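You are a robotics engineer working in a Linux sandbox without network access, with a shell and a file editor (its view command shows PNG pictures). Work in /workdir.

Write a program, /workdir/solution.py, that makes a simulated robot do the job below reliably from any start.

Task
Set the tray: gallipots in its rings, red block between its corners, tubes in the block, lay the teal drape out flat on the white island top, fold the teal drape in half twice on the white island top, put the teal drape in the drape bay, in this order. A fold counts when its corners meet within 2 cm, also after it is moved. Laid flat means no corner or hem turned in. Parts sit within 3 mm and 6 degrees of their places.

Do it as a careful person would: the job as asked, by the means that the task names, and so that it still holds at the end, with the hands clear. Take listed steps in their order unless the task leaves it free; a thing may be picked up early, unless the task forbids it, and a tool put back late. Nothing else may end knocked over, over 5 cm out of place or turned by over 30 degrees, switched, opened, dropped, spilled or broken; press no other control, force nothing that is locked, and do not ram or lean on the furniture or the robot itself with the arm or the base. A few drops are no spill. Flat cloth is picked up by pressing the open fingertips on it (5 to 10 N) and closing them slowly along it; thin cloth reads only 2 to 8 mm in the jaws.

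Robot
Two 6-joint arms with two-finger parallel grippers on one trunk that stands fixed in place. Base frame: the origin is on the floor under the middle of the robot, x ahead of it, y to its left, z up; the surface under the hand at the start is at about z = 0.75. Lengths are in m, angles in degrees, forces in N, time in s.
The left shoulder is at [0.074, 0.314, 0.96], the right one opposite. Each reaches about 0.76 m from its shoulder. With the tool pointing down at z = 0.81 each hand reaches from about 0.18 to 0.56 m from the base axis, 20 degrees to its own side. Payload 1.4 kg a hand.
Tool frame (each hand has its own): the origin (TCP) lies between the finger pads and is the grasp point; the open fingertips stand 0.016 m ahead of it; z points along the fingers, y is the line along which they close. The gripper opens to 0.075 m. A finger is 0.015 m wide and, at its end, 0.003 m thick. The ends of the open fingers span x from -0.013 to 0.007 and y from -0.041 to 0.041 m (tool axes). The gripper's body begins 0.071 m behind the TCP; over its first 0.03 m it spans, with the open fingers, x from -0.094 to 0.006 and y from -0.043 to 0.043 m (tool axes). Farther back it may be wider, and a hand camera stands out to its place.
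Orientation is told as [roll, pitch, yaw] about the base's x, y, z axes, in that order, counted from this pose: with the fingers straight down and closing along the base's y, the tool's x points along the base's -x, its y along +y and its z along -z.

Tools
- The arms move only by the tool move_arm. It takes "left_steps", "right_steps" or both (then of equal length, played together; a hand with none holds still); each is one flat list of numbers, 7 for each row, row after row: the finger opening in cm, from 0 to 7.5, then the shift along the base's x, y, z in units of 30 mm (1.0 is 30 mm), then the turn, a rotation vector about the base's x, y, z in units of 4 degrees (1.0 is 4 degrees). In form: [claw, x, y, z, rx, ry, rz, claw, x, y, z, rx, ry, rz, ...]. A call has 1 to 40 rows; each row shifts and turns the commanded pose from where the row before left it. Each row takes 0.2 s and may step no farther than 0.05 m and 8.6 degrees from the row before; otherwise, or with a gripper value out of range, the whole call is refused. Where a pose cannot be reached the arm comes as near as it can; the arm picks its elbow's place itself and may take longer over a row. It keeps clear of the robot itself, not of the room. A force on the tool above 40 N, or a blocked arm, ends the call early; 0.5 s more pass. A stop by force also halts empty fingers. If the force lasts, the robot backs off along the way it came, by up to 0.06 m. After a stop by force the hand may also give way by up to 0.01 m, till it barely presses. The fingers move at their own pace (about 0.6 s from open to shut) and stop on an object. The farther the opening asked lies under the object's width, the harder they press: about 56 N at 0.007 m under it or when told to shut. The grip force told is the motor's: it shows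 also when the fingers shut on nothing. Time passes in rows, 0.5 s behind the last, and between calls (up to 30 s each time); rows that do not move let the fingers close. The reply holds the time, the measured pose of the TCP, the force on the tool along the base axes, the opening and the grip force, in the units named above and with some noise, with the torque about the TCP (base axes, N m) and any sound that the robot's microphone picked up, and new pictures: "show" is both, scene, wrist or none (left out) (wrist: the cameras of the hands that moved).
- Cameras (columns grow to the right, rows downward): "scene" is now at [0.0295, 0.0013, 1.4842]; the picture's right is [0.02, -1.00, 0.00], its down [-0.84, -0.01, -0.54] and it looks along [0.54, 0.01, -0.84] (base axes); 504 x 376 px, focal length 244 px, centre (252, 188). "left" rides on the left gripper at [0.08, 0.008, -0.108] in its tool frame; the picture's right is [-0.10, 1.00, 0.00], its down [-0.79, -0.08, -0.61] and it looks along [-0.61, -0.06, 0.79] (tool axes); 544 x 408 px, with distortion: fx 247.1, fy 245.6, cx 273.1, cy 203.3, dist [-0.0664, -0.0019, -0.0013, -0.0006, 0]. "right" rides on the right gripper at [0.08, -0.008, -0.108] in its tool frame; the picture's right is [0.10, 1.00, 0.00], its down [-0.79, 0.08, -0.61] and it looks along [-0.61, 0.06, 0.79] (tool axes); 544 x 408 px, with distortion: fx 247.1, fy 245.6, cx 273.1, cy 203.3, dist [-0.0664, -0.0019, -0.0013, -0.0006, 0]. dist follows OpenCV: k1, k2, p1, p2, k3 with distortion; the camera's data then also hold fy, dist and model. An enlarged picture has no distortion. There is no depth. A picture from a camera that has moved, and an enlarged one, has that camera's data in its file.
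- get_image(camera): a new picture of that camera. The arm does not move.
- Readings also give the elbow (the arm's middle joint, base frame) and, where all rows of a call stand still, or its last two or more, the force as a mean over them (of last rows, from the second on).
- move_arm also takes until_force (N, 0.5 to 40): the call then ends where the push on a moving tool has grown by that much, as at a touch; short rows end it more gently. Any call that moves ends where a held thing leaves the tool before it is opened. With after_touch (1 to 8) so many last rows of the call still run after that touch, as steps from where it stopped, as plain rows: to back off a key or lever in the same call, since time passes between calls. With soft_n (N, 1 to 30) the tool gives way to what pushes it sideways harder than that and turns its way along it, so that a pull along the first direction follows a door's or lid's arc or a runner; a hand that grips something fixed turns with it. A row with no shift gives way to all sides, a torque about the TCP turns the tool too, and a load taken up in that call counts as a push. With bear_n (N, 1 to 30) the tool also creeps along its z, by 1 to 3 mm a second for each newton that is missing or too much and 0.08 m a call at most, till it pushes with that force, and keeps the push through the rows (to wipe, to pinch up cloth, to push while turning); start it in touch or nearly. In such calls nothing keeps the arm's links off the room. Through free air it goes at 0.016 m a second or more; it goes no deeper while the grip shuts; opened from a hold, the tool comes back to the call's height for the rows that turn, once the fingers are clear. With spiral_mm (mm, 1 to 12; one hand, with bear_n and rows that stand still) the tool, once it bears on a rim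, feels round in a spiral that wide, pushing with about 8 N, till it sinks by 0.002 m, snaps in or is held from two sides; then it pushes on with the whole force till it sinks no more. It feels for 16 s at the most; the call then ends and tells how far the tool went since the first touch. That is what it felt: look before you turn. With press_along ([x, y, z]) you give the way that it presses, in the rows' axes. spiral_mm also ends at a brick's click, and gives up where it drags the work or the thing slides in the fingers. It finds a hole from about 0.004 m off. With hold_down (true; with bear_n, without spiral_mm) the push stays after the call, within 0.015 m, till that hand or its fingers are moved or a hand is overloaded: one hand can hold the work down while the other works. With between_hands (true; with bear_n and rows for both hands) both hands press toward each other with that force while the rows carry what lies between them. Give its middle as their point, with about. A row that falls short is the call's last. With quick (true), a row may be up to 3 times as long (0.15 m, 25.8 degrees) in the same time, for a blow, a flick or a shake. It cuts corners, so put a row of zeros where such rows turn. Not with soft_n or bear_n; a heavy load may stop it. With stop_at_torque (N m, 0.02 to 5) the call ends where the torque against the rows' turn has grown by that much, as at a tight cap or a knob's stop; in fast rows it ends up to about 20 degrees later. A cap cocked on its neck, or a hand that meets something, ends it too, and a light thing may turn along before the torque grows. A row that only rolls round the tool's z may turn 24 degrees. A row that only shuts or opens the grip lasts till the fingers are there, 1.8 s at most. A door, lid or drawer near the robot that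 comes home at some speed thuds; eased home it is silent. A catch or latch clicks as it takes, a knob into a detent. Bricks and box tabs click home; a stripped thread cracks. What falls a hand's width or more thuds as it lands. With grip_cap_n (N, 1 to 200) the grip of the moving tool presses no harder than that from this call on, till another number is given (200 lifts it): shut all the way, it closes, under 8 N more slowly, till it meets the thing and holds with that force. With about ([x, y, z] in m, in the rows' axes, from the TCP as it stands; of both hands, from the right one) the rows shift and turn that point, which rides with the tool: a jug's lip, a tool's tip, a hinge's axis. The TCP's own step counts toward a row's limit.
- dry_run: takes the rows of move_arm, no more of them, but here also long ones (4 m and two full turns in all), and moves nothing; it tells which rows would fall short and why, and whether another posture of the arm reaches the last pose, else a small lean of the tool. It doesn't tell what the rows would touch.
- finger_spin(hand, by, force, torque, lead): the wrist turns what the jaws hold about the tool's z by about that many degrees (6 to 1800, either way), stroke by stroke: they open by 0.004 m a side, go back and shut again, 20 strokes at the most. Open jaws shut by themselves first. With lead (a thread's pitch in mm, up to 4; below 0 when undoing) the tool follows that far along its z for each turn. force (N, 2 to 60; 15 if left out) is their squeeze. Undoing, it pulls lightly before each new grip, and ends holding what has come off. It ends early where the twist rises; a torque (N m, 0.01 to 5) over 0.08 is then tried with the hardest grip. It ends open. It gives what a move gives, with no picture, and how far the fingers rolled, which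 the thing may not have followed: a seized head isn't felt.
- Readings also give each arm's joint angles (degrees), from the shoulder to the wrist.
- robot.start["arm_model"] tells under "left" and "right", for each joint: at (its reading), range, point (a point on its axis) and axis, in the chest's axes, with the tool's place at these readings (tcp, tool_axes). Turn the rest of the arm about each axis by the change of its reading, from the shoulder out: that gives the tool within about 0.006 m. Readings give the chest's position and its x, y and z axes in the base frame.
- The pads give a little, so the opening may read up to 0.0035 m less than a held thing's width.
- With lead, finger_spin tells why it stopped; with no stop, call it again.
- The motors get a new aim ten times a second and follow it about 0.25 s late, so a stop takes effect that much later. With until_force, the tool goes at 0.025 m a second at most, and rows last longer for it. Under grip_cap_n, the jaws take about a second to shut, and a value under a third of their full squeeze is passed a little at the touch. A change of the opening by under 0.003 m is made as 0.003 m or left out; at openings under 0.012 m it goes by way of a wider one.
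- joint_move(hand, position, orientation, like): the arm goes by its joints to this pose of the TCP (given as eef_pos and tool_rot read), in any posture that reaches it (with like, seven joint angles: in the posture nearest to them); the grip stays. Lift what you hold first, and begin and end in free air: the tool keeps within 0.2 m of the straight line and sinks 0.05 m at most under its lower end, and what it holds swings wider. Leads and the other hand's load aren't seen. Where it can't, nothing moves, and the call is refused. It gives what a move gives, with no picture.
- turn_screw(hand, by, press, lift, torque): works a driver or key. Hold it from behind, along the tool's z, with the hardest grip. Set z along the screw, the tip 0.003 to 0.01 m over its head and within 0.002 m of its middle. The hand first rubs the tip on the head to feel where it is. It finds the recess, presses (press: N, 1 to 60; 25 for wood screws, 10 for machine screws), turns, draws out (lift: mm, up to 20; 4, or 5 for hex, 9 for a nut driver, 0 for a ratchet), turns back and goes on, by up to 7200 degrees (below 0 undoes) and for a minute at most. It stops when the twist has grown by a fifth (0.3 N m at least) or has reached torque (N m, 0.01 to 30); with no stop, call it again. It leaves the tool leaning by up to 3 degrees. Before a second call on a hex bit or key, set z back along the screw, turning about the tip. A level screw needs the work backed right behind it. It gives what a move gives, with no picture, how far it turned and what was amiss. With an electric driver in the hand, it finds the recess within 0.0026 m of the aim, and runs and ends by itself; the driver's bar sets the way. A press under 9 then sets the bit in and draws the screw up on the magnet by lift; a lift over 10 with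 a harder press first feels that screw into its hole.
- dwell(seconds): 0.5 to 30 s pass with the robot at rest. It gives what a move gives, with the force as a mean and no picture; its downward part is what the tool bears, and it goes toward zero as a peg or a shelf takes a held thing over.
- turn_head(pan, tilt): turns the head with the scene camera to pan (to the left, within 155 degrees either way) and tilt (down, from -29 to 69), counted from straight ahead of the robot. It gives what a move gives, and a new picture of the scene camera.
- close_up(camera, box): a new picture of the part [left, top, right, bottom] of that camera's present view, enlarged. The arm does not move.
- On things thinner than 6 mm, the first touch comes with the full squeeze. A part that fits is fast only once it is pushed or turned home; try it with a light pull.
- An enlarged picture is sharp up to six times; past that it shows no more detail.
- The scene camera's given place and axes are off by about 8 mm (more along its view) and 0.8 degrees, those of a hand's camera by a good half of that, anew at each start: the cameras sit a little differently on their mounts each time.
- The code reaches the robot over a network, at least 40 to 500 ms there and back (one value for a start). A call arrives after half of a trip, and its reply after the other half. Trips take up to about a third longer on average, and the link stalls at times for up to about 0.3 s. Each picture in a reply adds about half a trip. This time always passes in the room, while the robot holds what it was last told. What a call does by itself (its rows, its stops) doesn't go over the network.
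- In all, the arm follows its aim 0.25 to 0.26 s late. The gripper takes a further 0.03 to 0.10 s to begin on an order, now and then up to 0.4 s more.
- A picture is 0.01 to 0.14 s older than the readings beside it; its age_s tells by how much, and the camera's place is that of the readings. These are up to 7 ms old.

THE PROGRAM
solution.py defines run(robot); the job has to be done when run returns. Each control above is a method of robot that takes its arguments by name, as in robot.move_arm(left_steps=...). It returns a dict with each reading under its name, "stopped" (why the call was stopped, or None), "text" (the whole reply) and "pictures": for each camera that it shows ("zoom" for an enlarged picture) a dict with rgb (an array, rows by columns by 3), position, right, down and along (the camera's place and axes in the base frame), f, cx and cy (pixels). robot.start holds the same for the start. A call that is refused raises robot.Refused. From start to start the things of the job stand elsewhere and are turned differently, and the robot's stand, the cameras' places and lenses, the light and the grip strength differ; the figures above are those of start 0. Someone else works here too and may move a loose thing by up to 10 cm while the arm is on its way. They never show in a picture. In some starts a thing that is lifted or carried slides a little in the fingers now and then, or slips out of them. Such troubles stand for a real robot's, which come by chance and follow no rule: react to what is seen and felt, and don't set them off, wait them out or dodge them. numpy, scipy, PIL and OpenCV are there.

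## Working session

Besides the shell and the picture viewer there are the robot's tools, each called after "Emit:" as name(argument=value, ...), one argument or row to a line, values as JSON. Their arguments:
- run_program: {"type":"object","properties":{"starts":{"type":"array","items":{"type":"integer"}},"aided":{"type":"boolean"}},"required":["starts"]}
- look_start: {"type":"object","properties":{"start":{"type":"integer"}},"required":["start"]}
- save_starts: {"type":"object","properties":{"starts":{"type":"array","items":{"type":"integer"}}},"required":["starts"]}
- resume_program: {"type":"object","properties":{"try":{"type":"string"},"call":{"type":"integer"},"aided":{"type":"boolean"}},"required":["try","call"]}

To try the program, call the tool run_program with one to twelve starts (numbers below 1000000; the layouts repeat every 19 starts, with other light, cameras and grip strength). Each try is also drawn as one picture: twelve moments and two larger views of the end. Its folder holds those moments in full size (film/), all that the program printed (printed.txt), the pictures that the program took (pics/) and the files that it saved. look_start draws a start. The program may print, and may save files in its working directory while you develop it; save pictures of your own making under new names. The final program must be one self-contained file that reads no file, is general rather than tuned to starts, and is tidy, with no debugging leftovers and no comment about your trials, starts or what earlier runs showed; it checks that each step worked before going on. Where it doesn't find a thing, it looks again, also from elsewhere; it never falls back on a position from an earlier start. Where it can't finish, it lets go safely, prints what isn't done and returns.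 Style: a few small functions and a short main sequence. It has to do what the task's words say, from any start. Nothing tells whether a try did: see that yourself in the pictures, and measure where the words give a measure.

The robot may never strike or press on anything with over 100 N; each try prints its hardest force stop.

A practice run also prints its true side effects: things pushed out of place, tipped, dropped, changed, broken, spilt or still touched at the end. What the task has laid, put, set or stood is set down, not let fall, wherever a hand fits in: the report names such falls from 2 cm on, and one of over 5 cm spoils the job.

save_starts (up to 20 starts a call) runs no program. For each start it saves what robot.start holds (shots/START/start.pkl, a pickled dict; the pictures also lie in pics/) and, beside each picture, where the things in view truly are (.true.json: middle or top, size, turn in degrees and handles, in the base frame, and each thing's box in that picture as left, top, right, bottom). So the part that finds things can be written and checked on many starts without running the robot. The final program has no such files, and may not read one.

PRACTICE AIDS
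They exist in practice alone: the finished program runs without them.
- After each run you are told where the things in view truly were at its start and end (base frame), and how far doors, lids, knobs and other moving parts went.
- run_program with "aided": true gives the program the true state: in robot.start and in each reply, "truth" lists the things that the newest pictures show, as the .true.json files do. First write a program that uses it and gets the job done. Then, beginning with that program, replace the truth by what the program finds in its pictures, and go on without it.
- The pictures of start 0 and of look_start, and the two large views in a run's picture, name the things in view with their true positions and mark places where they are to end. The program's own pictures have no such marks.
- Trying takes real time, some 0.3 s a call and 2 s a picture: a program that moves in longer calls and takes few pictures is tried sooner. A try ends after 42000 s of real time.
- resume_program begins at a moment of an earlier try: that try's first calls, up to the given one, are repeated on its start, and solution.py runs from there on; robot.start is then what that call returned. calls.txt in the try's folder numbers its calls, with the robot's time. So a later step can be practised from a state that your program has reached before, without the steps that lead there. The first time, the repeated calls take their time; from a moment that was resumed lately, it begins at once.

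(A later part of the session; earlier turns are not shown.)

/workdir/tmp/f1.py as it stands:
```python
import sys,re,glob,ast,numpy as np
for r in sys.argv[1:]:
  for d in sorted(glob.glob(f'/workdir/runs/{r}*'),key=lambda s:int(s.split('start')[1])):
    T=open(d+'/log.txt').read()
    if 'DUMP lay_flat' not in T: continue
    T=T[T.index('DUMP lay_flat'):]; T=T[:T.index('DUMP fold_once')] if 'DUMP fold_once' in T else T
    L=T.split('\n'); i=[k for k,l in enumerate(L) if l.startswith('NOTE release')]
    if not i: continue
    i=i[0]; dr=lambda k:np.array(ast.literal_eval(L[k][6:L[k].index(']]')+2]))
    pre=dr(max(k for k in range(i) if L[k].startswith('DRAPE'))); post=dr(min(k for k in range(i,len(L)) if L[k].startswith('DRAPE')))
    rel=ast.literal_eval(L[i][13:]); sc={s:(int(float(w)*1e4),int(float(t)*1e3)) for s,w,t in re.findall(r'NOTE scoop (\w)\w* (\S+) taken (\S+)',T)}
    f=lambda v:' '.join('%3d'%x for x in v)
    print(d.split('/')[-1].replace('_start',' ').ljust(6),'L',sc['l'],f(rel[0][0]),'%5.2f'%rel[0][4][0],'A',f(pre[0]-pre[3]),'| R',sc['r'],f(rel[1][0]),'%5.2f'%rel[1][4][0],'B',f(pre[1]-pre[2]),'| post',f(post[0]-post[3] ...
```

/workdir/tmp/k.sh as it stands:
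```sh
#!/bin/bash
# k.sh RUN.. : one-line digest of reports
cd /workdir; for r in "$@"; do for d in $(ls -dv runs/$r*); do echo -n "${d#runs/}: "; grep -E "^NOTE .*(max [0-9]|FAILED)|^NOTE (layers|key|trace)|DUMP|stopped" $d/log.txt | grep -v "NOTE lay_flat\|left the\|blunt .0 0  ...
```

Emit:
run_program(
  starts=[20,21,23,25,26,28,29,30,33,34,35,36],
  aided=true,
)

```text
start 20: the program ran to its end; ended at 541 s after 242 calls; force stops 0; side effects: none; picture: runs/098_start20/film.png
truly, at the start (base frame, m): steel gallipot middle [0.282, 0.377, 0.765], turned 84.0 degrees; steel gallipot middle [0.344, 0.351, 0.765], turned -84.0 degrees; red tube block middle [0.429, 0.376, 0.764], turned -93.0 degrees; flushing tube middle [0.496, 0.386, 0.794], turned -88.0 degrees; flushing tube middle [0.54, 0.387, 0.794], turned -88.0 degrees; teal drape middle [0.413, -0.225, 0.756], its own corners [[0.325, -0.072, 0.751], [0.269, -0.42, 0.751], [0.482, -0.356, 0.751], [0.538, -0.023, 0.752]], 47% lying open; white island top top [0.475, -0.165, 0.75], turned -90.0 degrees; drape bay top [0.486, 0.18, 0.754], turned -90.0 degrees; transfer tray middle [0.428, 0.18, 0.76], turned -90.0 degrees; white tube stand middle [0.518, 0.387, 0.763], turned -88.0 degrees; island labels drawer middle [0.36, 0.115, 0.617], slid to 0.0 (shut 0.0, open 0.361)
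truly, at the end (base frame, m): steel gallipot middle [0.282, 0.377, 0.765], turned 84.0 degrees; steel gallipot middle [0.344, 0.351, 0.765], turned -84.0 degrees; red tube block middle [0.429, 0.376, 0.764], turned -93.0 degrees; flushing tube middle [0.496, 0.386, 0.794], turned -88.0 degrees; flushing tube middle [0.54, 0.387, 0.794], turned -88.0 degrees; teal drape middle [0.469, 0.166, 0.76], its own corners [[0.508, 0.05, 0.778], [0.542, 0.055, 0.762], [0.533, 0.06, 0.766], [0.514, 0.054, 0.77]], 26% lying open; white island top top [0.475, -0.165, 0.75], turned -90.0 degrees; drape bay top [0.486, 0.18, 0.754], turned -90.0 degrees; island denuding drawer middle [0.36, -0.495, 0.617], slid to 0.0 (shut 0.0, open 0.361); yellow carry incubator lid middle [0.329, -0.905, 0.913], turned to -0.0 degrees (shut 0.0, open 95.0); white tube stand middle [0.518, 0.387, 0.763], turned -88.0 degrees; yellow carry incubator middle [0.34, -0.905, 0.838], turned 90.0 degrees
truly, parts that move: island labels drawer slides from 0 (shut) to 361 (open) mm: 0 at the start, 0 to 0 on the way, 0 at the end; island denuding drawer slides from 0 (shut) to 361 (open) mm: 0 at the start, 0 to 0 on the way, 0 at the end; yellow carry incubator lid turns from 0 (shut) to 95 (open) degrees: -0 at the start, -0 to -0 on the way, -0 at the end; island tissue drawer slides from 0 (shut) to 361 (open) mm: 0 at the start, 0 to 0 on the way, 0 at the end; island blocks drawer slides from 0 (shut) to 361 (open) mm: 0 at the start, 0 to 0 on the way, 0 at the end; island fourth cable flap turns from 0 (shut) to 95 (open) degrees: -0 at the start, -0 to -0 on the way, -0 at the end; island third cable flap turns from 0 (shut) to 95 (open) degrees: -0 at the start, -0 to -0 on the way, -0 at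 the end

start 21: the program ran to its end; ended at 461 s after 223 calls; force stops 0; side effects: none; picture: runs/098_start21/film.png
truly, at the start (base frame, m): steel gallipot middle [0.286, 0.352, 0.765], turned -104.0 degrees; steel gallipot middle [0.37, 0.327, 0.765], turned -84.0 degrees; red tube block middle [0.484, 0.326, 0.764], turned -111.0 degrees; flushing tube middle [0.573, 0.314, 0.794], turned -62.0 degrees; flushing tube middle [0.612, 0.335, 0.794], turned -62.0 degrees; teal drape middle [0.353, -0.274, 0.756], its own corners [[0.236, -0.142, 0.751], [0.249, -0.494, 0.751], [0.446, -0.39, 0.751], [0.435, -0.053, 0.751]], 48% lying open; white island top top [0.475, -0.215, 0.75], turned -90.0 degrees; drape bay top [0.486, 0.13, 0.754], turned -90.0 degrees; transfer tray middle [0.428, 0.13, 0.76], turned -90.0 degrees; island labels drawer middle [0.36, 0.065, 0.617], slid to 0.0 (shut 0.0, open 0.361)
truly, at the end (base frame, m): steel gallipot middle [0.286, 0.352, 0.765], turned -104.0 degrees; steel gallipot middle [0.37, 0.327, 0.765], turned -84.0 degrees; red tube block middle [0.484, 0.326, 0.764], turned -111.0 degrees; flushing tube middle [0.573, 0.314, 0.794], turned -62.0 degrees; flushing tube middle [0.612, 0.335, 0.794], turned -62.0 degrees; teal drape middle [0.482, 0.128, 0.761], its own corners [[0.544, 0.012, 0.757], [0.546, 0.013, 0.757], [0.537, 0.015, 0.76], [0.545, 0.012, 0.755]], 23% lying open; white island top top [0.475, -0.215, 0.75], turned -90.0 degrees; drape bay top [0.486, 0.13, 0.754], turned -90.0 degrees; island denuding drawer middle [0.36, -0.545, 0.617], slid to 0.0 (shut 0.0, open 0.361)
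truly, parts that move: island labels drawer slides from 0 (shut) to 361 (open) mm: 0 at the start, 0 to 0 on the way, 0 at the end; island denuding drawer slides from 0 (shut) to 361 (open) mm: 0 at the start, 0 to 0 on the way, 0 at the end; yellow carry incubator lid turns from 0 (shut) to 95 (open) degrees: -0 at the start, -0 to -0 on the way, -0 at the end; island tissue drawer slides from 0 (shut) to 361 (open) mm: 0 at the start, 0 to 0 on the way, 0 at the end; island blocks drawer slides from 0 (shut) to 361 (open) mm: 0 at the start, 0 to 0 on the way, 0 at the end; island fourth cable flap turns from 0 (shut) to 95 (open) degrees: -0 at the start, -0 to -0 on the way, -0 at the end; island third cable flap turns from 0 (shut) to 95 (open) degrees: -0 at the start, -0 to -0 on the way, -0 at the end

start 23: the program ran to its end; ended at 430 s after 228 calls; force stops 0; side effects: none; picture: runs/098_start23/film.png
truly, at the start (base frame, m): steel gallipot middle [0.306, 0.308, 0.765], turned -158.0 degrees; steel gallipot middle [0.438, 0.328, 0.765], turned -105.0 degrees; red tube block middle [0.497, 0.331, 0.764], turned -91.0 degrees; flushing tube middle [0.553, 0.345, 0.794], turned -90.0 degrees; flushing tube middle [0.597, 0.345, 0.794], turned -90.0 degrees; teal drape middle [0.443, -0.259, 0.756], its own corners [[0.305, -0.148, 0.751], [0.378, -0.493, 0.751], [0.554, -0.357, 0.751], [0.486, -0.026, 0.751]], 47% lying open; white island top top [0.525, -0.215, 0.75], turned -90.0 degrees; drape bay top [0.536, 0.13, 0.754], turned -90.0 degrees; transfer tray middle [0.478, 0.13, 0.76], turned -90.0 degrees; island labels drawer middle [0.41, 0.065, 0.617], slid to 0.0 (shut 0.0, open 0.361); white tube stand middle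 [0.575, 0.345, 0.763], turned -90.0 degrees
truly, at the end (base frame, m): steel gallipot middle [0.306, 0.308, 0.765], turned -158.0 degrees; steel gallipot middle [0.438, 0.328, 0.765], turned -105.0 degrees; red tube block middle [0.497, 0.331, 0.764], turned -91.0 degrees; flushing tube middle [0.553, 0.345, 0.794], turned -90.0 degrees; flushing tube middle [0.597, 0.345, 0.794], turned -90.0 degrees; teal drape middle [0.536, 0.134, 0.761], its own corners [[0.605, 0.024, 0.756], [0.618, 0.032, 0.756], [0.61, 0.027, 0.759], [0.606, 0.027, 0.755]], 25% lying open; white island top top [0.525, -0.215, 0.75], turned -90.0 degrees; drape bay top [0.536, 0.13, 0.754], turned -90.0 degrees; island denuding drawer middle [0.41, -0.545, 0.617], slid to 0.0 (shut 0.0, open 0.361)
truly, parts that move: island labels drawer slides from 0 (shut) to 361 (open) mm: 0 at the start, 0 to 0 on the way, 0 at the end; island denuding drawer slides from 0 (shut) to 361 (open) mm: 0 at the start, 0 to 0 on the way, 0 at the end; island tissue drawer slides from 0 (shut) to 361 (open) mm: 0 at the start, 0 to 0 on the way, 0 at the end; island blocks drawer slides from 0 (shut) to 361 (open) mm: 0 at the start, 0 to 0 on the way, 0 at the end; island fourth cable flap turns from 0 (shut) to 95 (open) degrees: -0 at the start, -0 to -0 on the way, -0 at the end

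start 25: the program ran to its end; ended at 431 s after 213 calls; force stops 0; side effects: none; picture: runs/098_start25/film.png
truly, at the start (base frame, m): steel gallipot middle [0.335, 0.45, 0.765], turned -66.0 degrees; steel gallipot middle [0.407, 0.444, 0.765], turned -100.0 degrees; red tube block middle [0.478, 0.443, 0.764], turned -91.0 degrees; flushing tube middle [0.542, 0.437, 0.794], turned -93.0 degrees; flushing tube middle [0.586, 0.435, 0.794], turned -93.0 degrees; teal drape middle [0.432, -0.176, 0.756], its own corners [[0.348, -0.021, 0.751], [0.283, -0.368, 0.751], [0.497, -0.309, 0.751], [0.562, 0.022, 0.751]], 48% lying open; white island top top [0.525, -0.115, 0.75], turned -90.0 degrees; drape bay top [0.536, 0.23, 0.754], turned -90.0 degrees; transfer tray middle [0.478, 0.23, 0.76], turned -90.0 degrees; island labels drawer middle [0.41, 0.165, 0.617], slid to 0.0 (shut 0.0, open 0.361)
truly, at the end (base frame, m): steel gallipot middle [0.335, 0.45, 0.765], turned -66.0 degrees; steel gallipot middle [0.407, 0.444, 0.765], turned -100.0 degrees; red tube block middle [0.478, 0.443, 0.764], turned -91.0 degrees; flushing tube middle [0.542, 0.437, 0.794], turned -93.0 degrees; flushing tube middle [0.586, 0.435, 0.794], turned -93.0 degrees; teal drape middle [0.535, 0.221, 0.76], its own corners [[0.594, 0.11, 0.756], [0.608, 0.106, 0.755], [0.599, 0.109, 0.76], [0.597, 0.114, 0.755]], 26% lying open; white island top top [0.525, -0.115, 0.75], turned -90.0 degrees; drape bay top [0.536, 0.23, 0.754], turned -90.0 degrees; yellow carry incubator lid middle [0.379, -0.855, 0.913], turned to -0.0 degrees (shut 0.0, open 95.0); yellow carry incubator middle [0.39, -0.855, 0.838], turned 90.0 degrees; island denuding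 drawer middle [0.41, -0.445, 0.617], slid to 0.0 (shut 0.0, open 0.361); white tube stand middle [0.564, 0.436, 0.763], turned -93.0 degrees; yellow carry incubator power switch middle [0.522, -0.793, 0.807], turned to -11.0 degrees (shut -11.0, open 11.0); yellow carry incubator latch middle [0.497, -0.855, 0.933], turned to 0.0 degrees (shut 0.0, open 90.0)
truly, parts that move: island labels drawer slides from 0 (shut) to 361 (open) mm: 0 at the start, 0 to 0 on the way, 0 at the end; yellow carry incubator lid turns from 0 (shut) to 95 (open) degrees: -0 at the start, -0 to -0 on the way, -0 at the end; island denuding drawer slides from 0 (shut) to 361 (open) mm: 0 at the start, 0 to 0 on the way, 0 at the end; island tissue drawer slides from 0 (shut) to 361 (open) mm: 0 at the start, 0 to 0 on the way, 0 at the end; island blocks drawer slides from 0 (shut) to 361 (open) mm: 0 at the start, 0 to 0 on the way, 0 at the end; island fourth cable flap turns from 0 (shut) to 95 (open) degrees: -0 at the start, -0 to -0 on the way, -0 at the end; island third cable flap turns from 0 (shut) to 95 (open) degrees: -0 at the start, -0 to -0 on the way, -0 at the end; yellow carry incubator latch turns from 0 (shut) to 90 (open) degrees: 0 at the start, 0 to 0 on the way, 0 at the end

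start 26: the program ran to its end; ended at 431 s after 212 calls; force stops 0; side effects: none; picture: runs/098_start26/film.png
truly, at the start (base frame, m): steel gallipot middle [0.292, 0.447, 0.765], turned -98.0 degrees; steel gallipot middle [0.354, 0.402, 0.765], turned -90.0 degrees; red tube block middle [0.469, 0.431, 0.764], turned -92.0 degrees; flushing tube middle [0.595, 0.449, 0.794], turned -102.0 degrees; flushing tube middle [0.638, 0.44, 0.794], turned -102.0 degrees; teal drape middle [0.428, -0.198, 0.756], its own corners [[0.322, -0.057, 0.751], [0.308, -0.41, 0.751], [0.512, -0.32, 0.751], [0.527, 0.017, 0.751]], 47% lying open; white island top top [0.525, -0.115, 0.75], turned -90.0 degrees; drape bay top [0.536, 0.23, 0.754], turned -90.0 degrees; transfer tray middle [0.478, 0.23, 0.76], turned -90.0 degrees; island labels drawer middle [0.41, 0.165, 0.617], slid to 0.0 (shut 0.0, open 0.361)
truly, at the end (base frame, m): steel gallipot middle [0.292, 0.447, 0.765], turned -98.0 degrees; steel gallipot middle [0.354, 0.402, 0.765], turned -90.0 degrees; red tube block middle [0.469, 0.431, 0.764], turned -92.0 degrees; flushing tube middle [0.595, 0.449, 0.794], turned -102.0 degrees; flushing tube middle [0.638, 0.44, 0.794], turned -102.0 degrees; teal drape middle [0.378, -0.141, 0.755], its own corners [[0.403, -0.23, 0.751], [0.514, -0.237, 0.751], [0.438, -0.246, 0.76], [0.408, -0.216, 0.751]], 34% lying open; white island top top [0.525, -0.115, 0.75], turned -90.0 degrees; drape bay top [0.536, 0.23, 0.754], turned -90.0 degrees; yellow carry incubator lid middle [0.379, -0.855, 0.913], turned to -0.0 degrees (shut 0.0, open 95.0); island denuding drawer middle [0.41, -0.445, 0.617], slid to 0.0 (shut 0.0, open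 0.361); yellow carry incubator middle [0.39, -0.855, 0.838], turned 90.0 degrees
truly, parts that move: island labels drawer slides from 0 (shut) to 361 (open) mm: 0 at the start, 0 to 0 on the way, 0 at the end; yellow carry incubator lid turns from 0 (shut) to 95 (open) degrees: -0 at the start, -0 to -0 on the way, -0 at the end; island denuding drawer slides from 0 (shut) to 361 (open) mm: 0 at the start, 0 to 0 on the way, 0 at the end; island tissue drawer slides from 0 (shut) to 361 (open) mm: 0 at the start, 0 to 0 on the way, 0 at the end; island blocks drawer slides from 0 (shut) to 361 (open) mm: 0 at the start, 0 to 0 on the way, 0 at the end; yellow carry incubator power switch turns from -11 (shut) to 11 (open) degrees: -11 at the start, -11 to -11 on the way, -11 at the end; island fourth cable flap turns from 0 (shut) to 95 (open) degrees: -0 at the start, -0 to -0 on the way, -0 at the end; island third cable flap turns from 0 (shut) to 95 (open) degrees: -0 at the start, -0 to -0 on the way, -0 at the end
Stopped because the corners of the second fold do not meet. Not done: fold it in half again, put the drape in its bay.

start 28: the program ran to its end; ended at 323 s after 143 calls; force stops 0; side effects: none; picture: runs/098_start28/film.png
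truly, at the start (base frame, m): steel gallipot middle [0.295, 0.306, 0.765], turned -78.0 degrees; steel gallipot middle [0.361, 0.283, 0.765], turned -91.0 degrees; red tube block middle [0.435, 0.279, 0.764], turned -99.0 degrees; flushing tube middle [0.529, 0.255, 0.794], turned -75.0 degrees; flushing tube middle [0.571, 0.266, 0.794], turned -75.0 degrees; teal drape middle [0.462, -0.344, 0.756], its own corners [[0.314, -0.248, 0.751], [0.423, -0.584, 0.751], [0.583, -0.43, 0.751], [0.482, -0.108, 0.751]], 48% lying open; white island top top [0.475, -0.265, 0.75], turned -90.0 degrees; drape bay top [0.486, 0.08, 0.754], turned -90.0 degrees; transfer tray middle [0.428, 0.08, 0.76], turned -90.0 degrees; island labels drawer middle [0.36, 0.015, 0.617], slid to 0.0 (shut 0.0, open 0.361); white tube stand middle [0.55, 0.261, 0.763], turned -75.0 degrees
truly, at the end (base frame, m): steel gallipot middle [0.295, 0.306, 0.765], turned -78.0 degrees; steel gallipot middle [0.361, 0.283, 0.765], turned -91.0 degrees; red tube block middle [0.435, 0.279, 0.764], turned -99.0 degrees; flushing tube middle [0.529, 0.255, 0.794], turned -75.0 degrees; flushing tube middle [0.571, 0.266, 0.794], turned -75.0 degrees; teal drape middle [0.332, -0.274, 0.753], its own corners [[0.422, -0.108, 0.755], [0.332, -0.452, 0.756], [0.39, -0.466, 0.751], [0.474, -0.122, 0.752]], 51% lying open; white island top top [0.475, -0.265, 0.75], turned -90.0 degrees; drape bay top [0.486, 0.08, 0.754], turned -90.0 degrees; island denuding drawer middle [0.36, -0.595, 0.617], slid to 0.0 (shut 0.0, open 0.361)
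truly, parts that move: island labels drawer slides from 0 (shut) to 361 (open) mm: 0 at the start, 0 to 0 on the way, 0 at the end; island denuding drawer slides from 0 (shut) to 361 (open) mm: 0 at the start, 0 to 0 on the way, 0 at the end; island tissue drawer slides from 0 (shut) to 361 (open) mm: 0 at the start, 0 to 0 on the way, 0 at the end; island third cable flap turns from 0 (shut) to 95 (open) degrees: -0 at the start, -0 to -0 on the way, -0 at the end; island blocks drawer slides from 0 (shut) to 361 (open) mm: 0 at the start, 0 to 0 on the way, 0 at the end; island fourth cable flap turns from 0 (shut) to 95 (open) degrees: -0 at the start, -0 to -0 on the way, -0 at the end
Stopped because the drape's hem stays turned back. Not done: fold the drape in half, fold it in half again, put the drape in its bay.

start 29: the program ran to its end; ended at 418 s after 226 calls; force stops 0; side effects: none; picture: runs/098_start29/film.png
truly, at the start (base frame, m): steel gallipot middle [0.323, 0.312, 0.765], turned 144.0 degrees; steel gallipot middle [0.421, 0.3, 0.765], turned -82.0 degrees; red tube block middle [0.497, 0.337, 0.764], turned -100.0 degrees; flushing tube middle [0.571, 0.342, 0.794], turned -99.0 degrees; flushing tube middle [0.615, 0.335, 0.794], turned -99.0 degrees; teal drape middle [0.485, -0.261, 0.756], its own corners [[0.338, -0.164, 0.751], [0.444, -0.501, 0.751], [0.605, -0.347, 0.751], [0.507, -0.026, 0.751]], 47% lying open; white island top top [0.525, -0.215, 0.75], turned -90.0 degrees; drape bay top [0.536, 0.13, 0.754], turned -90.0 degrees; transfer tray middle [0.478, 0.13, 0.76], turned -90.0 degrees; white tube stand middle [0.593, 0.339, 0.763], turned -99.0 degrees; island labels drawer middle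 [0.41, 0.065, 0.617], slid to 0.0 (shut 0.0, open 0.361)
truly, at the end (base frame, m): steel gallipot middle [0.323, 0.312, 0.765], turned 144.0 degrees; steel gallipot middle [0.421, 0.3, 0.765], turned -82.0 degrees; red tube block middle [0.497, 0.337, 0.764], turned -100.0 degrees; flushing tube middle [0.571, 0.342, 0.794], turned -99.0 degrees; flushing tube middle [0.615, 0.335, 0.794], turned -99.0 degrees; teal drape middle [0.529, 0.122, 0.76], its own corners [[0.589, 0.008, 0.755], [0.608, 0.008, 0.755], [0.587, 0.005, 0.76], [0.595, 0.017, 0.755]], 26% lying open; white island top top [0.525, -0.215, 0.75], turned -90.0 degrees; drape bay top [0.536, 0.13, 0.754], turned -90.0 degrees; island denuding drawer middle [0.41, -0.545, 0.617], slid to 0.0 (shut 0.0, open 0.361)
truly, parts that move: island labels drawer slides from 0 (shut) to 361 (open) mm: 0 at the start, 0 to 0 on the way, 0 at the end; island denuding drawer slides from 0 (shut) to 361 (open) mm: 0 at the start, 0 to 0 on the way, 0 at the end; island tissue drawer slides from 0 (shut) to 361 (open) mm: 0 at the start, 0 to 0 on the way, 0 at the end; island blocks drawer slides from 0 (shut) to 361 (open) mm: 0 at the start, 0 to 0 on the way, 0 at the end; island third cable flap turns from 0 (shut) to 95 (open) degrees: -0 at the start, -0 to -0 on the way, -0 at the end; island fourth cable flap turns from 0 (shut) to 95 (open) degrees: -0 at the start, -0 to -0 on the way, -0 at the end

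start 30: the program ran to its end; ended at 267 s after 141 calls; force stops 0; side effects: none; picture: runs/098_start30/film.png
truly, at the start (base frame, m): steel gallipot middle [0.26, 0.421, 0.765], turned 161.0 degrees; steel gallipot middle [0.35, 0.411, 0.765], turned -94.0 degrees; red tube block middle [0.465, 0.419, 0.764], turned 109.0 degrees; flushing tube middle [0.581, 0.422, 0.794], turned -111.0 degrees; flushing tube middle [0.623, 0.407, 0.794], turned -111.0 degrees; teal drape middle [0.469, -0.171, 0.756], its own corners [[0.376, -0.021, 0.751], [0.332, -0.371, 0.751], [0.543, -0.3, 0.751], [0.587, 0.035, 0.751]], 47% lying open; white island top top [0.475, -0.115, 0.75], turned -90.0 degrees; drape bay top [0.486, 0.23, 0.754], turned -90.0 degrees; transfer tray middle [0.428, 0.23, 0.76], turned -90.0 degrees; white tube stand middle [0.602, 0.414, 0.763], turned -111.0 degrees; island labels drawer middle [0.36, 0.165, 0.617], slid to 0.0 (shut 0.0, open 0.361)
truly, at the end (base frame, m): steel gallipot middle [0.26, 0.421, 0.765], turned 161.0 degrees; steel gallipot middle [0.35, 0.411, 0.765], turned -94.0 degrees; red tube block middle [0.465, 0.419, 0.764], turned 109.0 degrees; flushing tube middle [0.581, 0.422, 0.794], turned -111.0 degrees; flushing tube middle [0.623, 0.407, 0.794], turned -111.0 degrees; teal drape middle [0.35, -0.124, 0.753], its own corners [[0.427, 0.046, 0.754], [0.364, -0.302, 0.759], [0.422, -0.312, 0.751], [0.479, 0.037, 0.752]], 51% lying open; white island top top [0.475, -0.115, 0.75], turned -90.0 degrees; drape bay top [0.486, 0.23, 0.754], turned -90.0 degrees; yellow carry incubator lid middle [0.329, -0.855, 0.913], turned to -0.0 degrees (shut 0.0, open 95.0); island denuding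 drawer middle [0.36, -0.445, 0.617], slid to 0.0 (shut 0.0, open 0.361); yellow carry incubator middle [0.34, -0.855, 0.838], turned 90.0 degrees; yellow carry incubator latch middle [0.447, -0.855, 0.933], turned to 0.0 degrees (shut 0.0, open 90.0); transfer tray middle [0.428, 0.23, 0.76], turned -90.0 degrees
truly, parts that move: island labels drawer slides from 0 (shut) to 361 (open) mm: 0 at the start, 0 to 0 on the way, 0 at the end; island denuding drawer slides from 0 (shut) to 361 (open) mm: 0 at the start, 0 to 0 on the way, 0 at the end; yellow carry incubator lid turns from 0 (shut) to 95 (open) degrees: -0 at the start, -0 to -0 on the way, -0 at the end; yellow carry incubator latch turns from 0 (shut) to 90 (open) degrees: 0 at the start, 0 to 0 on the way, 0 at the end; island tissue drawer slides from 0 (shut) to 361 (open) mm: 0 at the start, 0 to 0 on the way, 0 at the end; island fourth cable flap turns from 0 (shut) to 95 (open) degrees: -0 at the start, -0 to -0 on the way, -0 at the end; island blocks drawer slides from 0 (shut) to 361 (open) mm: 0 at the start, 0 to 0 on the way, 0 at the end; island third cable flap turns from 0 (shut) to 95 (open) degrees: -0 at the start, -0 to -0 on the way, -0 at the end
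Stopped because the drape's hem stays turned back. Not done: fold the drape in half, fold it in half again, put the drape in its bay.

start 33: the program ran to its end; ended at 506 s after 229 calls; force stops 0; side effects: none; picture: runs/098_start33/film.png
truly, at the start (base frame, m): steel gallipot middle [0.297, 0.261, 0.765], turned -72.0 degrees; steel gallipot middle [0.381, 0.255, 0.765], turned 105.0 degrees; red tube block middle [0.491, 0.275, 0.764], turned -83.0 degrees; flushing tube middle [0.564, 0.294, 0.794], turned -93.0 degrees; flushing tube middle [0.608, 0.292, 0.794], turned -93.0 degrees; teal drape middle [0.379, -0.332, 0.756], its own corners [[0.26, -0.202, 0.751], [0.279, -0.554, 0.751], [0.473, -0.445, 0.751], [0.458, -0.109, 0.751]], 47% lying open; white island top top [0.475, -0.265, 0.75], turned -90.0 degrees; drape bay top [0.486, 0.08, 0.754], turned -90.0 degrees; transfer tray middle [0.428, 0.08, 0.76], turned -90.0 degrees; island labels drawer middle [0.36, 0.015, 0.617], slid to 0.0 (shut 0.0, open 0.361); white tube stand middle [0.586, 0.293, 0.763], turned -93.0 degrees
truly, at the end (base frame, m): steel gallipot middle [0.297, 0.261, 0.765], turned -72.0 degrees; steel gallipot middle [0.381, 0.255, 0.765], turned 105.0 degrees; red tube block middle [0.491, 0.275, 0.764], turned -83.0 degrees; flushing tube middle [0.564, 0.294, 0.794], turned -93.0 degrees; flushing tube middle [0.608, 0.292, 0.794], turned -93.0 degrees; teal drape middle [0.483, 0.077, 0.76], its own corners [[0.55, -0.035, 0.757], [0.554, -0.035, 0.758], [0.549, -0.035, 0.76], [0.55, -0.034, 0.755]], 25% lying open; white island top top [0.475, -0.265, 0.75], turned -90.0 degrees; drape bay top [0.486, 0.08, 0.754], turned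 -90.0 degrees; island denuding drawer middle [0.36, -0.595, 0.617], slid to 0.0 (shut 0.0, open 0.361)
truly, parts that move: island labels drawer slides from 0 (shut) to 361 (open) mm: 0 at the start, 0 to 0 on the way, 0 at the end; island denuding drawer slides from 0 (shut) to 361 (open) mm: 0 at the start, 0 to 0 on the way, 0 at the end; island blocks drawer slides from 0 (shut) to 361 (open) mm: 0 at the start, 0 to 0 on the way, 0 at the end; island fourth cable flap turns from 0 (shut) to 95 (open) degrees: -0 at the start, -0 to -0 on the way, -0 at the end; island third cable flap turns from 0 (shut) to 95 (open) degrees: -0 at the start, -0 to -0 on the way, -0 at the end

start 34: the program ran to its end; ended at 464 s after 237 calls; force stops 0; side effects: none; picture: runs/098_start34/film.png
truly, at the start (base frame, m): steel gallipot middle [0.284, 0.257, 0.765], turned -91.0 degrees; steel gallipot middle [0.36, 0.287, 0.765], turned 32.0 degrees; red tube block middle [0.437, 0.266, 0.764], turned -104.0 degrees; flushing tube middle [0.498, 0.283, 0.794], turned -99.0 degrees; flushing tube middle [0.542, 0.276, 0.794], turned -99.0 degrees; teal drape middle [0.414, -0.339, 0.756], its own corners [[0.265, -0.245, 0.751], [0.379, -0.579, 0.751], [0.537, -0.422, 0.751], [0.43, -0.102, 0.751]], 48% lying open; white island top top [0.475, -0.265, 0.75], turned -90.0 degrees; drape bay top [0.486, 0.08, 0.754], turned -90.0 degrees; transfer tray middle [0.428, 0.08, 0.76], turned -90.0 degrees; white tube stand middle [0.52, 0.279, 0.763], turned -99.0 degrees; island labels drawer middle [0.36, 0.015, 0.617], slid to 0.0 (shut 0.0, open 0.361)
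truly, at the end (base frame, m): steel gallipot middle [0.284, 0.257, 0.765], turned -91.0 degrees; steel gallipot middle [0.36, 0.287, 0.765], turned 32.0 degrees; red tube block middle [0.437, 0.266, 0.764], turned -104.0 degrees; flushing tube middle [0.498, 0.283, 0.794], turned -99.0 degrees; flushing tube middle [0.542, 0.276, 0.794], turned -99.0 degrees; teal drape middle [0.486, 0.077, 0.76], its own corners [[0.557, -0.029, 0.756], [0.566, -0.031, 0.757], [0.555, -0.033, 0.76], [0.562, -0.023, 0.755]], 25% lying open; white island top top [0.475, -0.265, 0.75], turned -90.0 degrees; drape bay top [0.486, 0.08, 0.754], turned -90.0 degrees; island denuding drawer middle [0.36, -0.595, 0.617], slid to 0.0 (shut 0.0, open 0.361)
truly, parts that move: island labels drawer slides from 0 (shut) to 361 (open) mm: 0 at the start, 0 to 0 on the way, 0 at the end; island denuding drawer slides from 0 (shut) to 361 (open) mm: 0 at the start, 0 to 0 on the way, 0 at the end; island blocks drawer slides from 0 (shut) to 361 (open) mm: 0 at the start, 0 to 0 on the way, 0 at the end; island third cable flap turns from 0 (shut) to 95 (open) degrees: -0 at the start, -0 to -0 on the way, -0 at the end; island fourth cable flap turns from 0 (shut) to 95 (open) degrees: -0 at the start, -0 to -0 on the way, -0 at the end

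start 35: the program ran to its end; ended at 301 s after 149 calls; force stops 0; side effects: none; picture: runs/098_start35/film.png
truly, at the start (base frame, m): steel gallipot middle [0.262, 0.363, 0.765], turned -61.0 degrees; steel gallipot middle [0.371, 0.385, 0.765], turned -90.0 degrees; red tube block middle [0.444, 0.384, 0.764], turned -98.0 degrees; flushing tube middle [0.533, 0.353, 0.794], turned -83.0 degrees; flushing tube middle [0.577, 0.358, 0.794], turned -83.0 degrees; teal drape middle [0.407, -0.274, 0.756], its own corners [[0.333, -0.114, 0.751], [0.246, -0.456, 0.751], [0.464, -0.411, 0.751], [0.549, -0.084, 0.751]], 48% lying open; white island top top [0.475, -0.165, 0.75], turned -90.0 degrees; drape bay top [0.486, 0.18, 0.754], turned -90.0 degrees; transfer tray middle [0.428, 0.18, 0.76], turned -90.0 degrees; island labels drawer middle [0.36, 0.115, 0.617], slid to 0.0 (shut 0.0, open 0.361); white tube stand middle [0.555, 0.356, 0.763], turned -83.0 degrees
truly, at the end (base frame, m): steel gallipot middle [0.262, 0.363, 0.765], turned -61.0 degrees; steel gallipot middle [0.371, 0.385, 0.765], turned -90.0 degrees; red tube block middle [0.444, 0.384, 0.764], turned -98.0 degrees; flushing tube middle [0.533, 0.353, 0.794], turned -83.0 degrees; flushing tube middle [0.577, 0.358, 0.794], turned -83.0 degrees; teal drape middle [0.34, -0.168, 0.753], its own corners [[0.47, -0.021, 0.758], [0.335, -0.286, 0.753], [0.418, -0.353, 0.751], [0.461, -0.002, 0.751]], 51% lying open; white island top top [0.475, -0.165, 0.75], turned -90.0 degrees; drape bay top [0.486, 0.18, 0.754], turned -90.0 degrees; island denuding drawer middle [0.36, -0.495, 0.617], slid to 0.0 (shut 0.0, open 0.361); yellow carry incubator lid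 middle [0.329, -0.905, 0.913], turned to -0.0 degrees (shut 0.0, open 95.0); yellow carry incubator middle [0.34, -0.905, 0.838], turned 90.0 degrees
truly, parts that move: island labels drawer slides from 0 (shut) to 361 (open) mm: 0 at the start, 0 to 0 on the way, 0 at the end; island denuding drawer slides from 0 (shut) to 361 (open) mm: 0 at the start, 0 to 0 on the way, 0 at the end; yellow carry incubator lid turns from 0 (shut) to 95 (open) degrees: -0 at the start, -0 to -0 on the way, -0 at the end; island tissue drawer slides from 0 (shut) to 361 (open) mm: 0 at the start, 0 to 0 on the way, 0 at the end; island blocks drawer slides from 0 (shut) to 361 (open) mm: 0 at the start, 0 to 0 on the way, 0 at the end; island fourth cable flap turns from 0 (shut) to 95 (open) degrees: -0 at the start, -0 to -0 on the way, -0 at the end; island third cable flap turns from 0 (shut) to 95 (open) degrees: -0 at the start, -0 to -0 on the way, -0 at the end
Stopped because the drape's hem stays turned back. Not done: fold the drape in half, fold it in half again, put the drape in its bay.

start 36: the program ran to its end; ended at 357 s after 157 calls; force stops 0; side effects: none; picture: runs/098_start36/film.png
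truly, at the start (base frame, m): steel gallipot middle [0.27, 0.384, 0.765], turned -102.0 degrees; steel gallipot middle [0.338, 0.396, 0.765], turned 77.0 degrees; red tube block middle [0.433, 0.363, 0.764], turned -89.0 degrees; flushing tube middle [0.504, 0.361, 0.794], turned -74.0 degrees; flushing tube middle [0.546, 0.373, 0.794], turned -74.0 degrees; teal drape middle [0.376, -0.252, 0.756], its own corners [[0.3, -0.092, 0.751], [0.216, -0.435, 0.751], [0.434, -0.387, 0.751], [0.516, -0.061, 0.751]], 48% lying open; white island top top [0.475, -0.165, 0.75], turned -90.0 degrees; drape bay top [0.486, 0.18, 0.754], turned -90.0 degrees; transfer tray middle [0.428, 0.18, 0.76], turned -90.0 degrees; island labels drawer middle [0.36, 0.115, 0.617], slid to 0.0 (shut 0.0, open 0.361); white tube stand middle [0.525, 0.367, 0.763], turned -74.0 degrees
truly, at the end (base frame, m): steel gallipot middle [0.27, 0.384, 0.765], turned -102.0 degrees; steel gallipot middle [0.338, 0.396, 0.765], turned 77.0 degrees; red tube block middle [0.433, 0.363, 0.764], turned -89.0 degrees; flushing tube middle [0.504, 0.361, 0.794], turned -74.0 degrees; flushing tube middle [0.546, 0.373, 0.794], turned -74.0 degrees; teal drape middle [0.561, -0.213, 0.754], its own corners [[0.744, -0.305, 0.758], [0.387, -0.306, 0.76], [0.39, -0.311, 0.751], [0.747, -0.295, 0.752]], 49% lying open; white island top top [0.475, -0.165, 0.75], turned -90.0 degrees; drape bay top [0.486, 0.18, 0.754], turned -90.0 degrees; island denuding drawer middle [0.36, -0.495, 0.617], slid to 0.0 (shut 0.0, open 0.361); yellow carry incubator lid middle [0.329, -0.905, 0.913], turned to -0.0 degrees (shut 0.0, open 95.0); white tube stand middle [0.525, 0.367, 0.763], turned -74.0 degrees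; yellow carry incubator middle [0.34, -0.905, 0.838], turned 90.0 degrees
truly, parts that move: island labels drawer slides from 0 (shut) to 361 (open) mm: 0 at the start, 0 to 0 on the way, 0 at the end; island denuding drawer slides from 0 (shut) to 361 (open) mm: 0 at the start, 0 to 0 on the way, 0 at the end; yellow carry incubator lid turns from 0 (shut) to 95 (open) degrees: -0 at the start, -0 to -0 on the way, -0 at the end; island tissue drawer slides from 0 (shut) to 361 (open) mm: 0 at the start, 0 to 0 on the way, 0 at the end; island blocks drawer slides from 0 (shut) to 361 (open) mm: 0 at the start, 0 to 0 on the way, 0 at the end; island fourth cable flap turns from 0 (shut) to 95 (open) degrees: -0 at the start, -0 to -0 on the way, -0 at the end; island third cable flap turns from 0 (shut) to 95 (open) degrees: -0 at the start, -0 to -0 on the way, -0 at the end
Stopped because a place is out of the right arm's reach. Not done: fold it in half again, put the drape in its bay.
```

```bash
cd /workdir && tmp/k.sh 098 | sed 's/trace [rl] (24 54) \[[-0-9 ]*\];//g' ; python3 tmp/f1.py 098
```

```text
098_start20: V 3;@21;hang [425 424] C [48 -13 58] D [18 -10 42];@52;obstacle l 0.002 64;obstacle l -0.009 65;lip 1084;[-50 0 4,-53 0 4] max 53;fold_once [11 -7 6,-1 6 15] max 16;@96;turned [-6 -12 6,6 3 17] max 18;@109;gather l 0.0025 lean 30 [13. 9.];trace r (12 54) [384 -248];trace in [167 42 40] (36 54);traced r 0.0025;t [-7 -11 7,1 -1 2] max 14;g [-10 -9 7,1 -6 -1] max 15;trace in [134 48 40] (36 54);not under;trace in [112 42 40] (36 54);traced l 0.0025;t [-9 -9 7,1 -5 0] max 14;fold_again [-8 -11 3,22 3 0,15 7 4] max 33;@190;obstacle l -0.001 229;obstacle l -0.0 231;obstacle l 0.001 232;gather l 0.0077 lean 36 [11. 10.];stow [-6 -4 8,28 1 -8,19 6 -4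] max 37;@242;
098_start21: V 1;@21;hang [423 421] C [38 -13 55] D [-5 -9 39];@59;obstacle l -0.01 72;fold_once [2 -4 9,-1 4 14] max 14;@94;turned [-3 -2 8,4 3 15] max 15;@107;gather l 0.0026 lean 30 [13. 15.];trace r (36 54) [397 -283];trace in [168 40 40] (36 54);traced r 0.0026;t [-2 -1 9,-1 -2 1] max 9;g [-3 -1 9,0 -2 -1] max 9;obstacle l -0.0 152;trace in [154 41 40] (36 54);traced l 0.0026;t [-3 -1 9,1 -2 -2] max 9;fold_again [-3 -3 1,2 -4 2,-1 0 5] max 5;@178;gather l 0.0039 lean 36 [17. 13.];stow [-1 0 2,1 1 2,-8 3 5] max 9;@223;
098_start23: V 1;@21;hang [421 425] C [39 -11 56] D [-7 -14 39];@52;lip 1328;[-62 2 4,-57 2 5] max 62;fold_once [5 -4 9,3 10 12] max 15;@96;turned [-3 -6 7,8 -3 12] max 14;@109;obstacle l -0.004 123;obstacle l -0.005 124;gather l 0.0026 lean 30 [11. 12.];trace in [163 44 40] (36 54);traced r 0.0024;t [-3 -6 8,0 6 2] max 10;g [-3 -5 8,2 6 2] max 9;trace l (12 54) [403 -106];trace in [144 36 40] (36 54);traced l 0.0024;t [-3 -5 9,1 6 2] max 10;fold_again [-2 -7 1,9 3 2,5 -1 4] max 14;@179;gather l 0.0036 lean 42 [21. 18.];stow [-1 -3 1,12 5 1,4 0 4] max 15;@228;
098_start25: V 1;@21;hang [418 418] C [33 8 39] D [20 15 47];@50;fold_once [7 -5 7,1 2 13] max 13;@85;turned [-2 -8 6,1 1 14] max 14;@98;gather l 0.0036 lean 30 [13. 18.];trace in [168 35 40] (36 54);traced r 0.0025;t [-2 -7 7,-1 -2 3] max 10;g [-3 -7 7,1 -2 2] max 10;trace in [153 38 46] (36 54);traced l 0.0022;t [-3 -6 8,2 -2 3] max 10;fold_again [-2 -9 0,11 -7 0,6 -6 5] max 13;@169;gather l 0.0029 lean 42 [14. 15.];stow [-3 -4 1,11 -8 0,2 -5 5] max 14;@213;
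098_start26: V 3;@25;hang [424 417] C [45 -6 50] D [6 -1 42];@55;lip 1004;[-55 1 4,-52 1 5] max 55;lip 1767;[12 -10 7,-72 4 4] max 72;fold_once [13 -10 6,6 9 10] max 17;@108;turned [-6 -13 6,8 -9 9] max 15;@121;gather l 0.0028 lean 30 [12. 16.];trace in [168 38 40] (36 54);traced r 0.0017;t [-3 -13 7,5 4 26] max 26;trace r (30 54) [402 -278];trace in [166 52 40] (36 54);traced r 0.0025;t [-4 -13 6,-4 14 7] max 16;g [-5 -12 6,2 7 9] max 14;trace in [125 11 46] (36 54);traced l 0.0064;t [-5 -12 6,1 8 9] max 14;FAILED Failed(the corners of the second fold do not meet) fold_again 1717 fold_strip 1728 check_size 1632;
098_start28: V 3;@21;hang [426 427] C [33 -6 52] D [-11 -1 43];@52;obstacle l -0.003 64;obstacle l -0.004 66;obstacle l -0.019 67;lip 1941;[-54 1 3,-64 1 5] max 64;lip 1830;[-54 2 3,-61 2 4] max 61;lip 1947;[-54 5 3,-62 4 4] max 62;lip 1891;[-53 7 3,-60 7 4] max 60;lip 1808;[-54 9 3,-59 9 4] max 59;lip 1692;[-53 12 3,-59 12 4] max 60;FAILED Failed("the drapes hem stays turned back") [(run 1782) (fold_once 1672) (unroll_hem 1663)];
098_start29: V 1;@21;hang [425 421] C [23 21 42] D [27 21 59];@52;lip 1793;[-59 -3 6,-60 -4 5] max 60;fold_once [10 -7 7,-6 1 18] max 19;@96;turned [-6 -11 7,0 6 18] max 18;@111;obstacle l -0.005 125;obstacle l -0.004 126;gather l 0.0025 lean 30 [11. 12.];trace r (12 54) [402 -291];trace in [175 33 40] (36 54);traced r 0.0025;t [-6 -10 8,-4 7 6] max 14;g [-7 -9 7,2 5 9] max 13;trace l (18 54) [401 -121];obstacle l 0.001 153;obstacle l -0.005 154;trace in [148 46 40] (36 54);traced l 0.0025;t [-7 -10 7,2 6 9] max 14;fold_again [-7 -11 1,12 -8 0,-4 -13 5] max 19;@181;gather l 0.0047 lean 42 [19. 19.];stow [-6 -9 0,13 -9 0,-8 -12 5] max 21;@226;
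098_start30: V 3;@21;hang [420 420] C [20 -1 37] D [7 4 38];@52;obstacle l -0.002 65;lip 1928;[-54 0 2,-66 1 4] max 66;lip 2026;[-53 2 2,-61 1 6] max 61;lip 1955;[-53 3 2,-61 3 6] max 61;lip 1773;[-53 4 2,-59 5 8] max 59;lip 1692;[-53 6 2,-59 6 8] max 59;lip 1858;[-52 7 2,-58 8 8] max 59;FAILED Failed("the drapes hem stays turned back") [(run 1782) (fold_once 1672) (unroll_hem 1663)];
098_start33: V 1;@21;hang [419 427] C [28 7 47] D [8 7 52];@52;obstacle l -0.006 64;obstacle l -0.019 65;lip 1995;[-55 1 3,-67 3 5] max 67;fold_once [1 -3 9,-2 5 14] max 15;@96;turned [-2 -2 9,3 3 13] max 13;@109;obstacle l -0.019 123;obstacle l -0.012 125;obstacle l -0.01 126;gather l 0.0025 lean 30 [10. 16.];trace r (30 54) [390 -313];trace in [163 41 40] (36 54);traced r 0.0025;t [-2 -1 8,3 -3 1] max 8;g [-2 -1 8,3 -2 -4] max 8;trace l (12 54) [371 -148];trace in [139 41 46] (36 54);traced l 0.0024;t [-2 -1 8,3 -2 -4] max 8;fold_again [-1 -4 1,4 -4 3,3 -2 5] max 6;@181;gather l 0.0039 lean 36 [18. 17.];stow [0 -1 2,4 -1 3,-1 -1 5] max 5;@229;
098_start34: V 3;@21;hang [426 424] C [24 2 44] D [2 8 44];@60;obstacle l -0.016 72;obstacle l -0.014 74;obstacle l -0.024 75;lip 2207;[-57 0 5,-62 -1 4] max 62;fold_once [6 -8 12,-7 7 18] max 20;@106;turned [-7 -7 11,6 9 18] max 21;@121;obstacle l -0.019 135;obstacle l -0.016 137;obstacle l -0.009 138;gather l 0.0025 lean 30 [12. 14.];trace r (24 48) [381 -319];trace in [166 34 46] (36 48);traced r 0.0025;t [-6 -7 11,0 1 3] max 14;g [-6 -5 11,1 0 1] max 13;trace l (12 54) [359 -150];trace in [148 46 46] (36 54);obstacle l 0.0 172;traced l 0.0023;t [-7 -6 11,2 0 1] max 14;fold_again [-6 -9 1,5 -9 3,-1 -9 5] max 11;@193;gather l 0.0083 lean 36 [16. 18.];stow [-5 -6 1,4 -8 2,-7 -10 5] max 13;@237;
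098_start35: V 1;@21;hang [425 421] C [28 -13 50] D [-14 -5 41];@61;obstacle l -0.009 74;lip 2079;[-54 0 3,-60 -1 4] max 60;lip 2135;[-55 2 2,-60 1 4] max 60;lip 2016;[-55 3 2,-60 2 5] max 60;lip 1850;[-54 6 2,-59 4 5] max 59;lip 1887;[-54 9 2,-59 5 5] max 59;lip 1863;[9 -19 8,-81 24 3] max 84;FAILED Failed("the drapes hem stays turned back") [(run 1782) (fold_once 1672) (unroll_hem 1663)];
098_start36: V 3;@21;hang [421 421] C [23 -16 54] D [-11 -17 38];@60;obstacle l 0.002 72;obstacle l -0.01 73;lip 1758;[-58 4 3,-60 3 4] max 60;fold_once [9 -6 7,-5 4 17] max 18;@104;turned [-3 -10 6,3 4 16] max 16;@119;gather l 0.003 lean 30 [15. 15.];trace r (30 54) [398 -292];trace in [169 33 40] (36 54);traced r 0.0018;t [-3 -10 6,2 5 27] max 27;FAILED Failed("a place is out of the right arms reach") take_corner 1452 move 411 aims 286;
098 20 L (28, 32) -48 -18  44  0.10 A -49  -6  46 | R (28, 31) -38  20  45 -0.30 B -39   5  47 | post -50   0   4 , -53   0   4 lips 1
098 21 L (27, 35) -49 -16  37  0.20 A -49  -6  39 | R (27, 32) -37  21  36 -0.30 B -40   7  38 | post   2  -4   9 ,  -1   4  14 lips 0
098 23 L (26, 32) -46 -14  37  0.40 A -46  -7  38 | R (28, 32) -38  20  35 -0.20 B -39   9  35 | post -62   2   4 , -57   2   5 lips 1
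098 25 L (28, 32) -47 -15  36  0.10 A -48  -4  36 | R (28, 33) -38  20  36 -0.21 B -39   6  37 | post   7  -5   7 ,   1   2  13 lips 0
098 26 L (28, 33) -49 -17  45  0.10 A -49  -5  47 | R (22, 35) -41  19  45 -0.21 B -41   6  50 | post -55   1   4 , -52   1   5 lips 2
098 28 L (27, 36) -51 -22  44  0.41 A -50  -7  42 | R (28, 32) -40  21  43 -0.31 B -43   7  45 | post -54   1   3 , -64   1   5 lips 6
098 29 L (22, 33) -50 -12  34  0.40 A -50  -6  35 | R (28, 33) -38  17  35 -0.20 B -41   3  38 | post -59  -3   6 , -60  -4   5 lips 1
098 30 L (28, 34) -51 -19  47 -0.00 A -52  -9  49 | R (28, 34) -41  19  43 -0.31 B -44   8  44 | post -54   0   2 , -66   1   4 lips 6
098 33 L (28, 33) -46 -14  35  0.22 A -48  -6  31 | R (23, 33) -40  21  34 -0.31 B -43   8  34 | post -55   1   3 , -67   3   5 lips 1
098 34 L (28, 32) -49 -15  42  0.39 A -49  -7  41 | R (28, 32) -41  20  44 -0.31 B -44   5  47 | post -57   0   5 , -62  -1   4 lips 1
098 35 L (22, 34) -48 -17  36  0.11 A -51  -8  38 | R (27, 31) -37  20  35 -0.40 B -39   7  34 | post -54   0   3 , -60  -1   4 lips 6
098 36 L (23, 34) -52 -17  40  0.08 A -53  -4  41 | R (23, 33) -41  23  42 -0.30 B -43  10  43 | post -58   4   3 , -60   3   4 lips 1
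```

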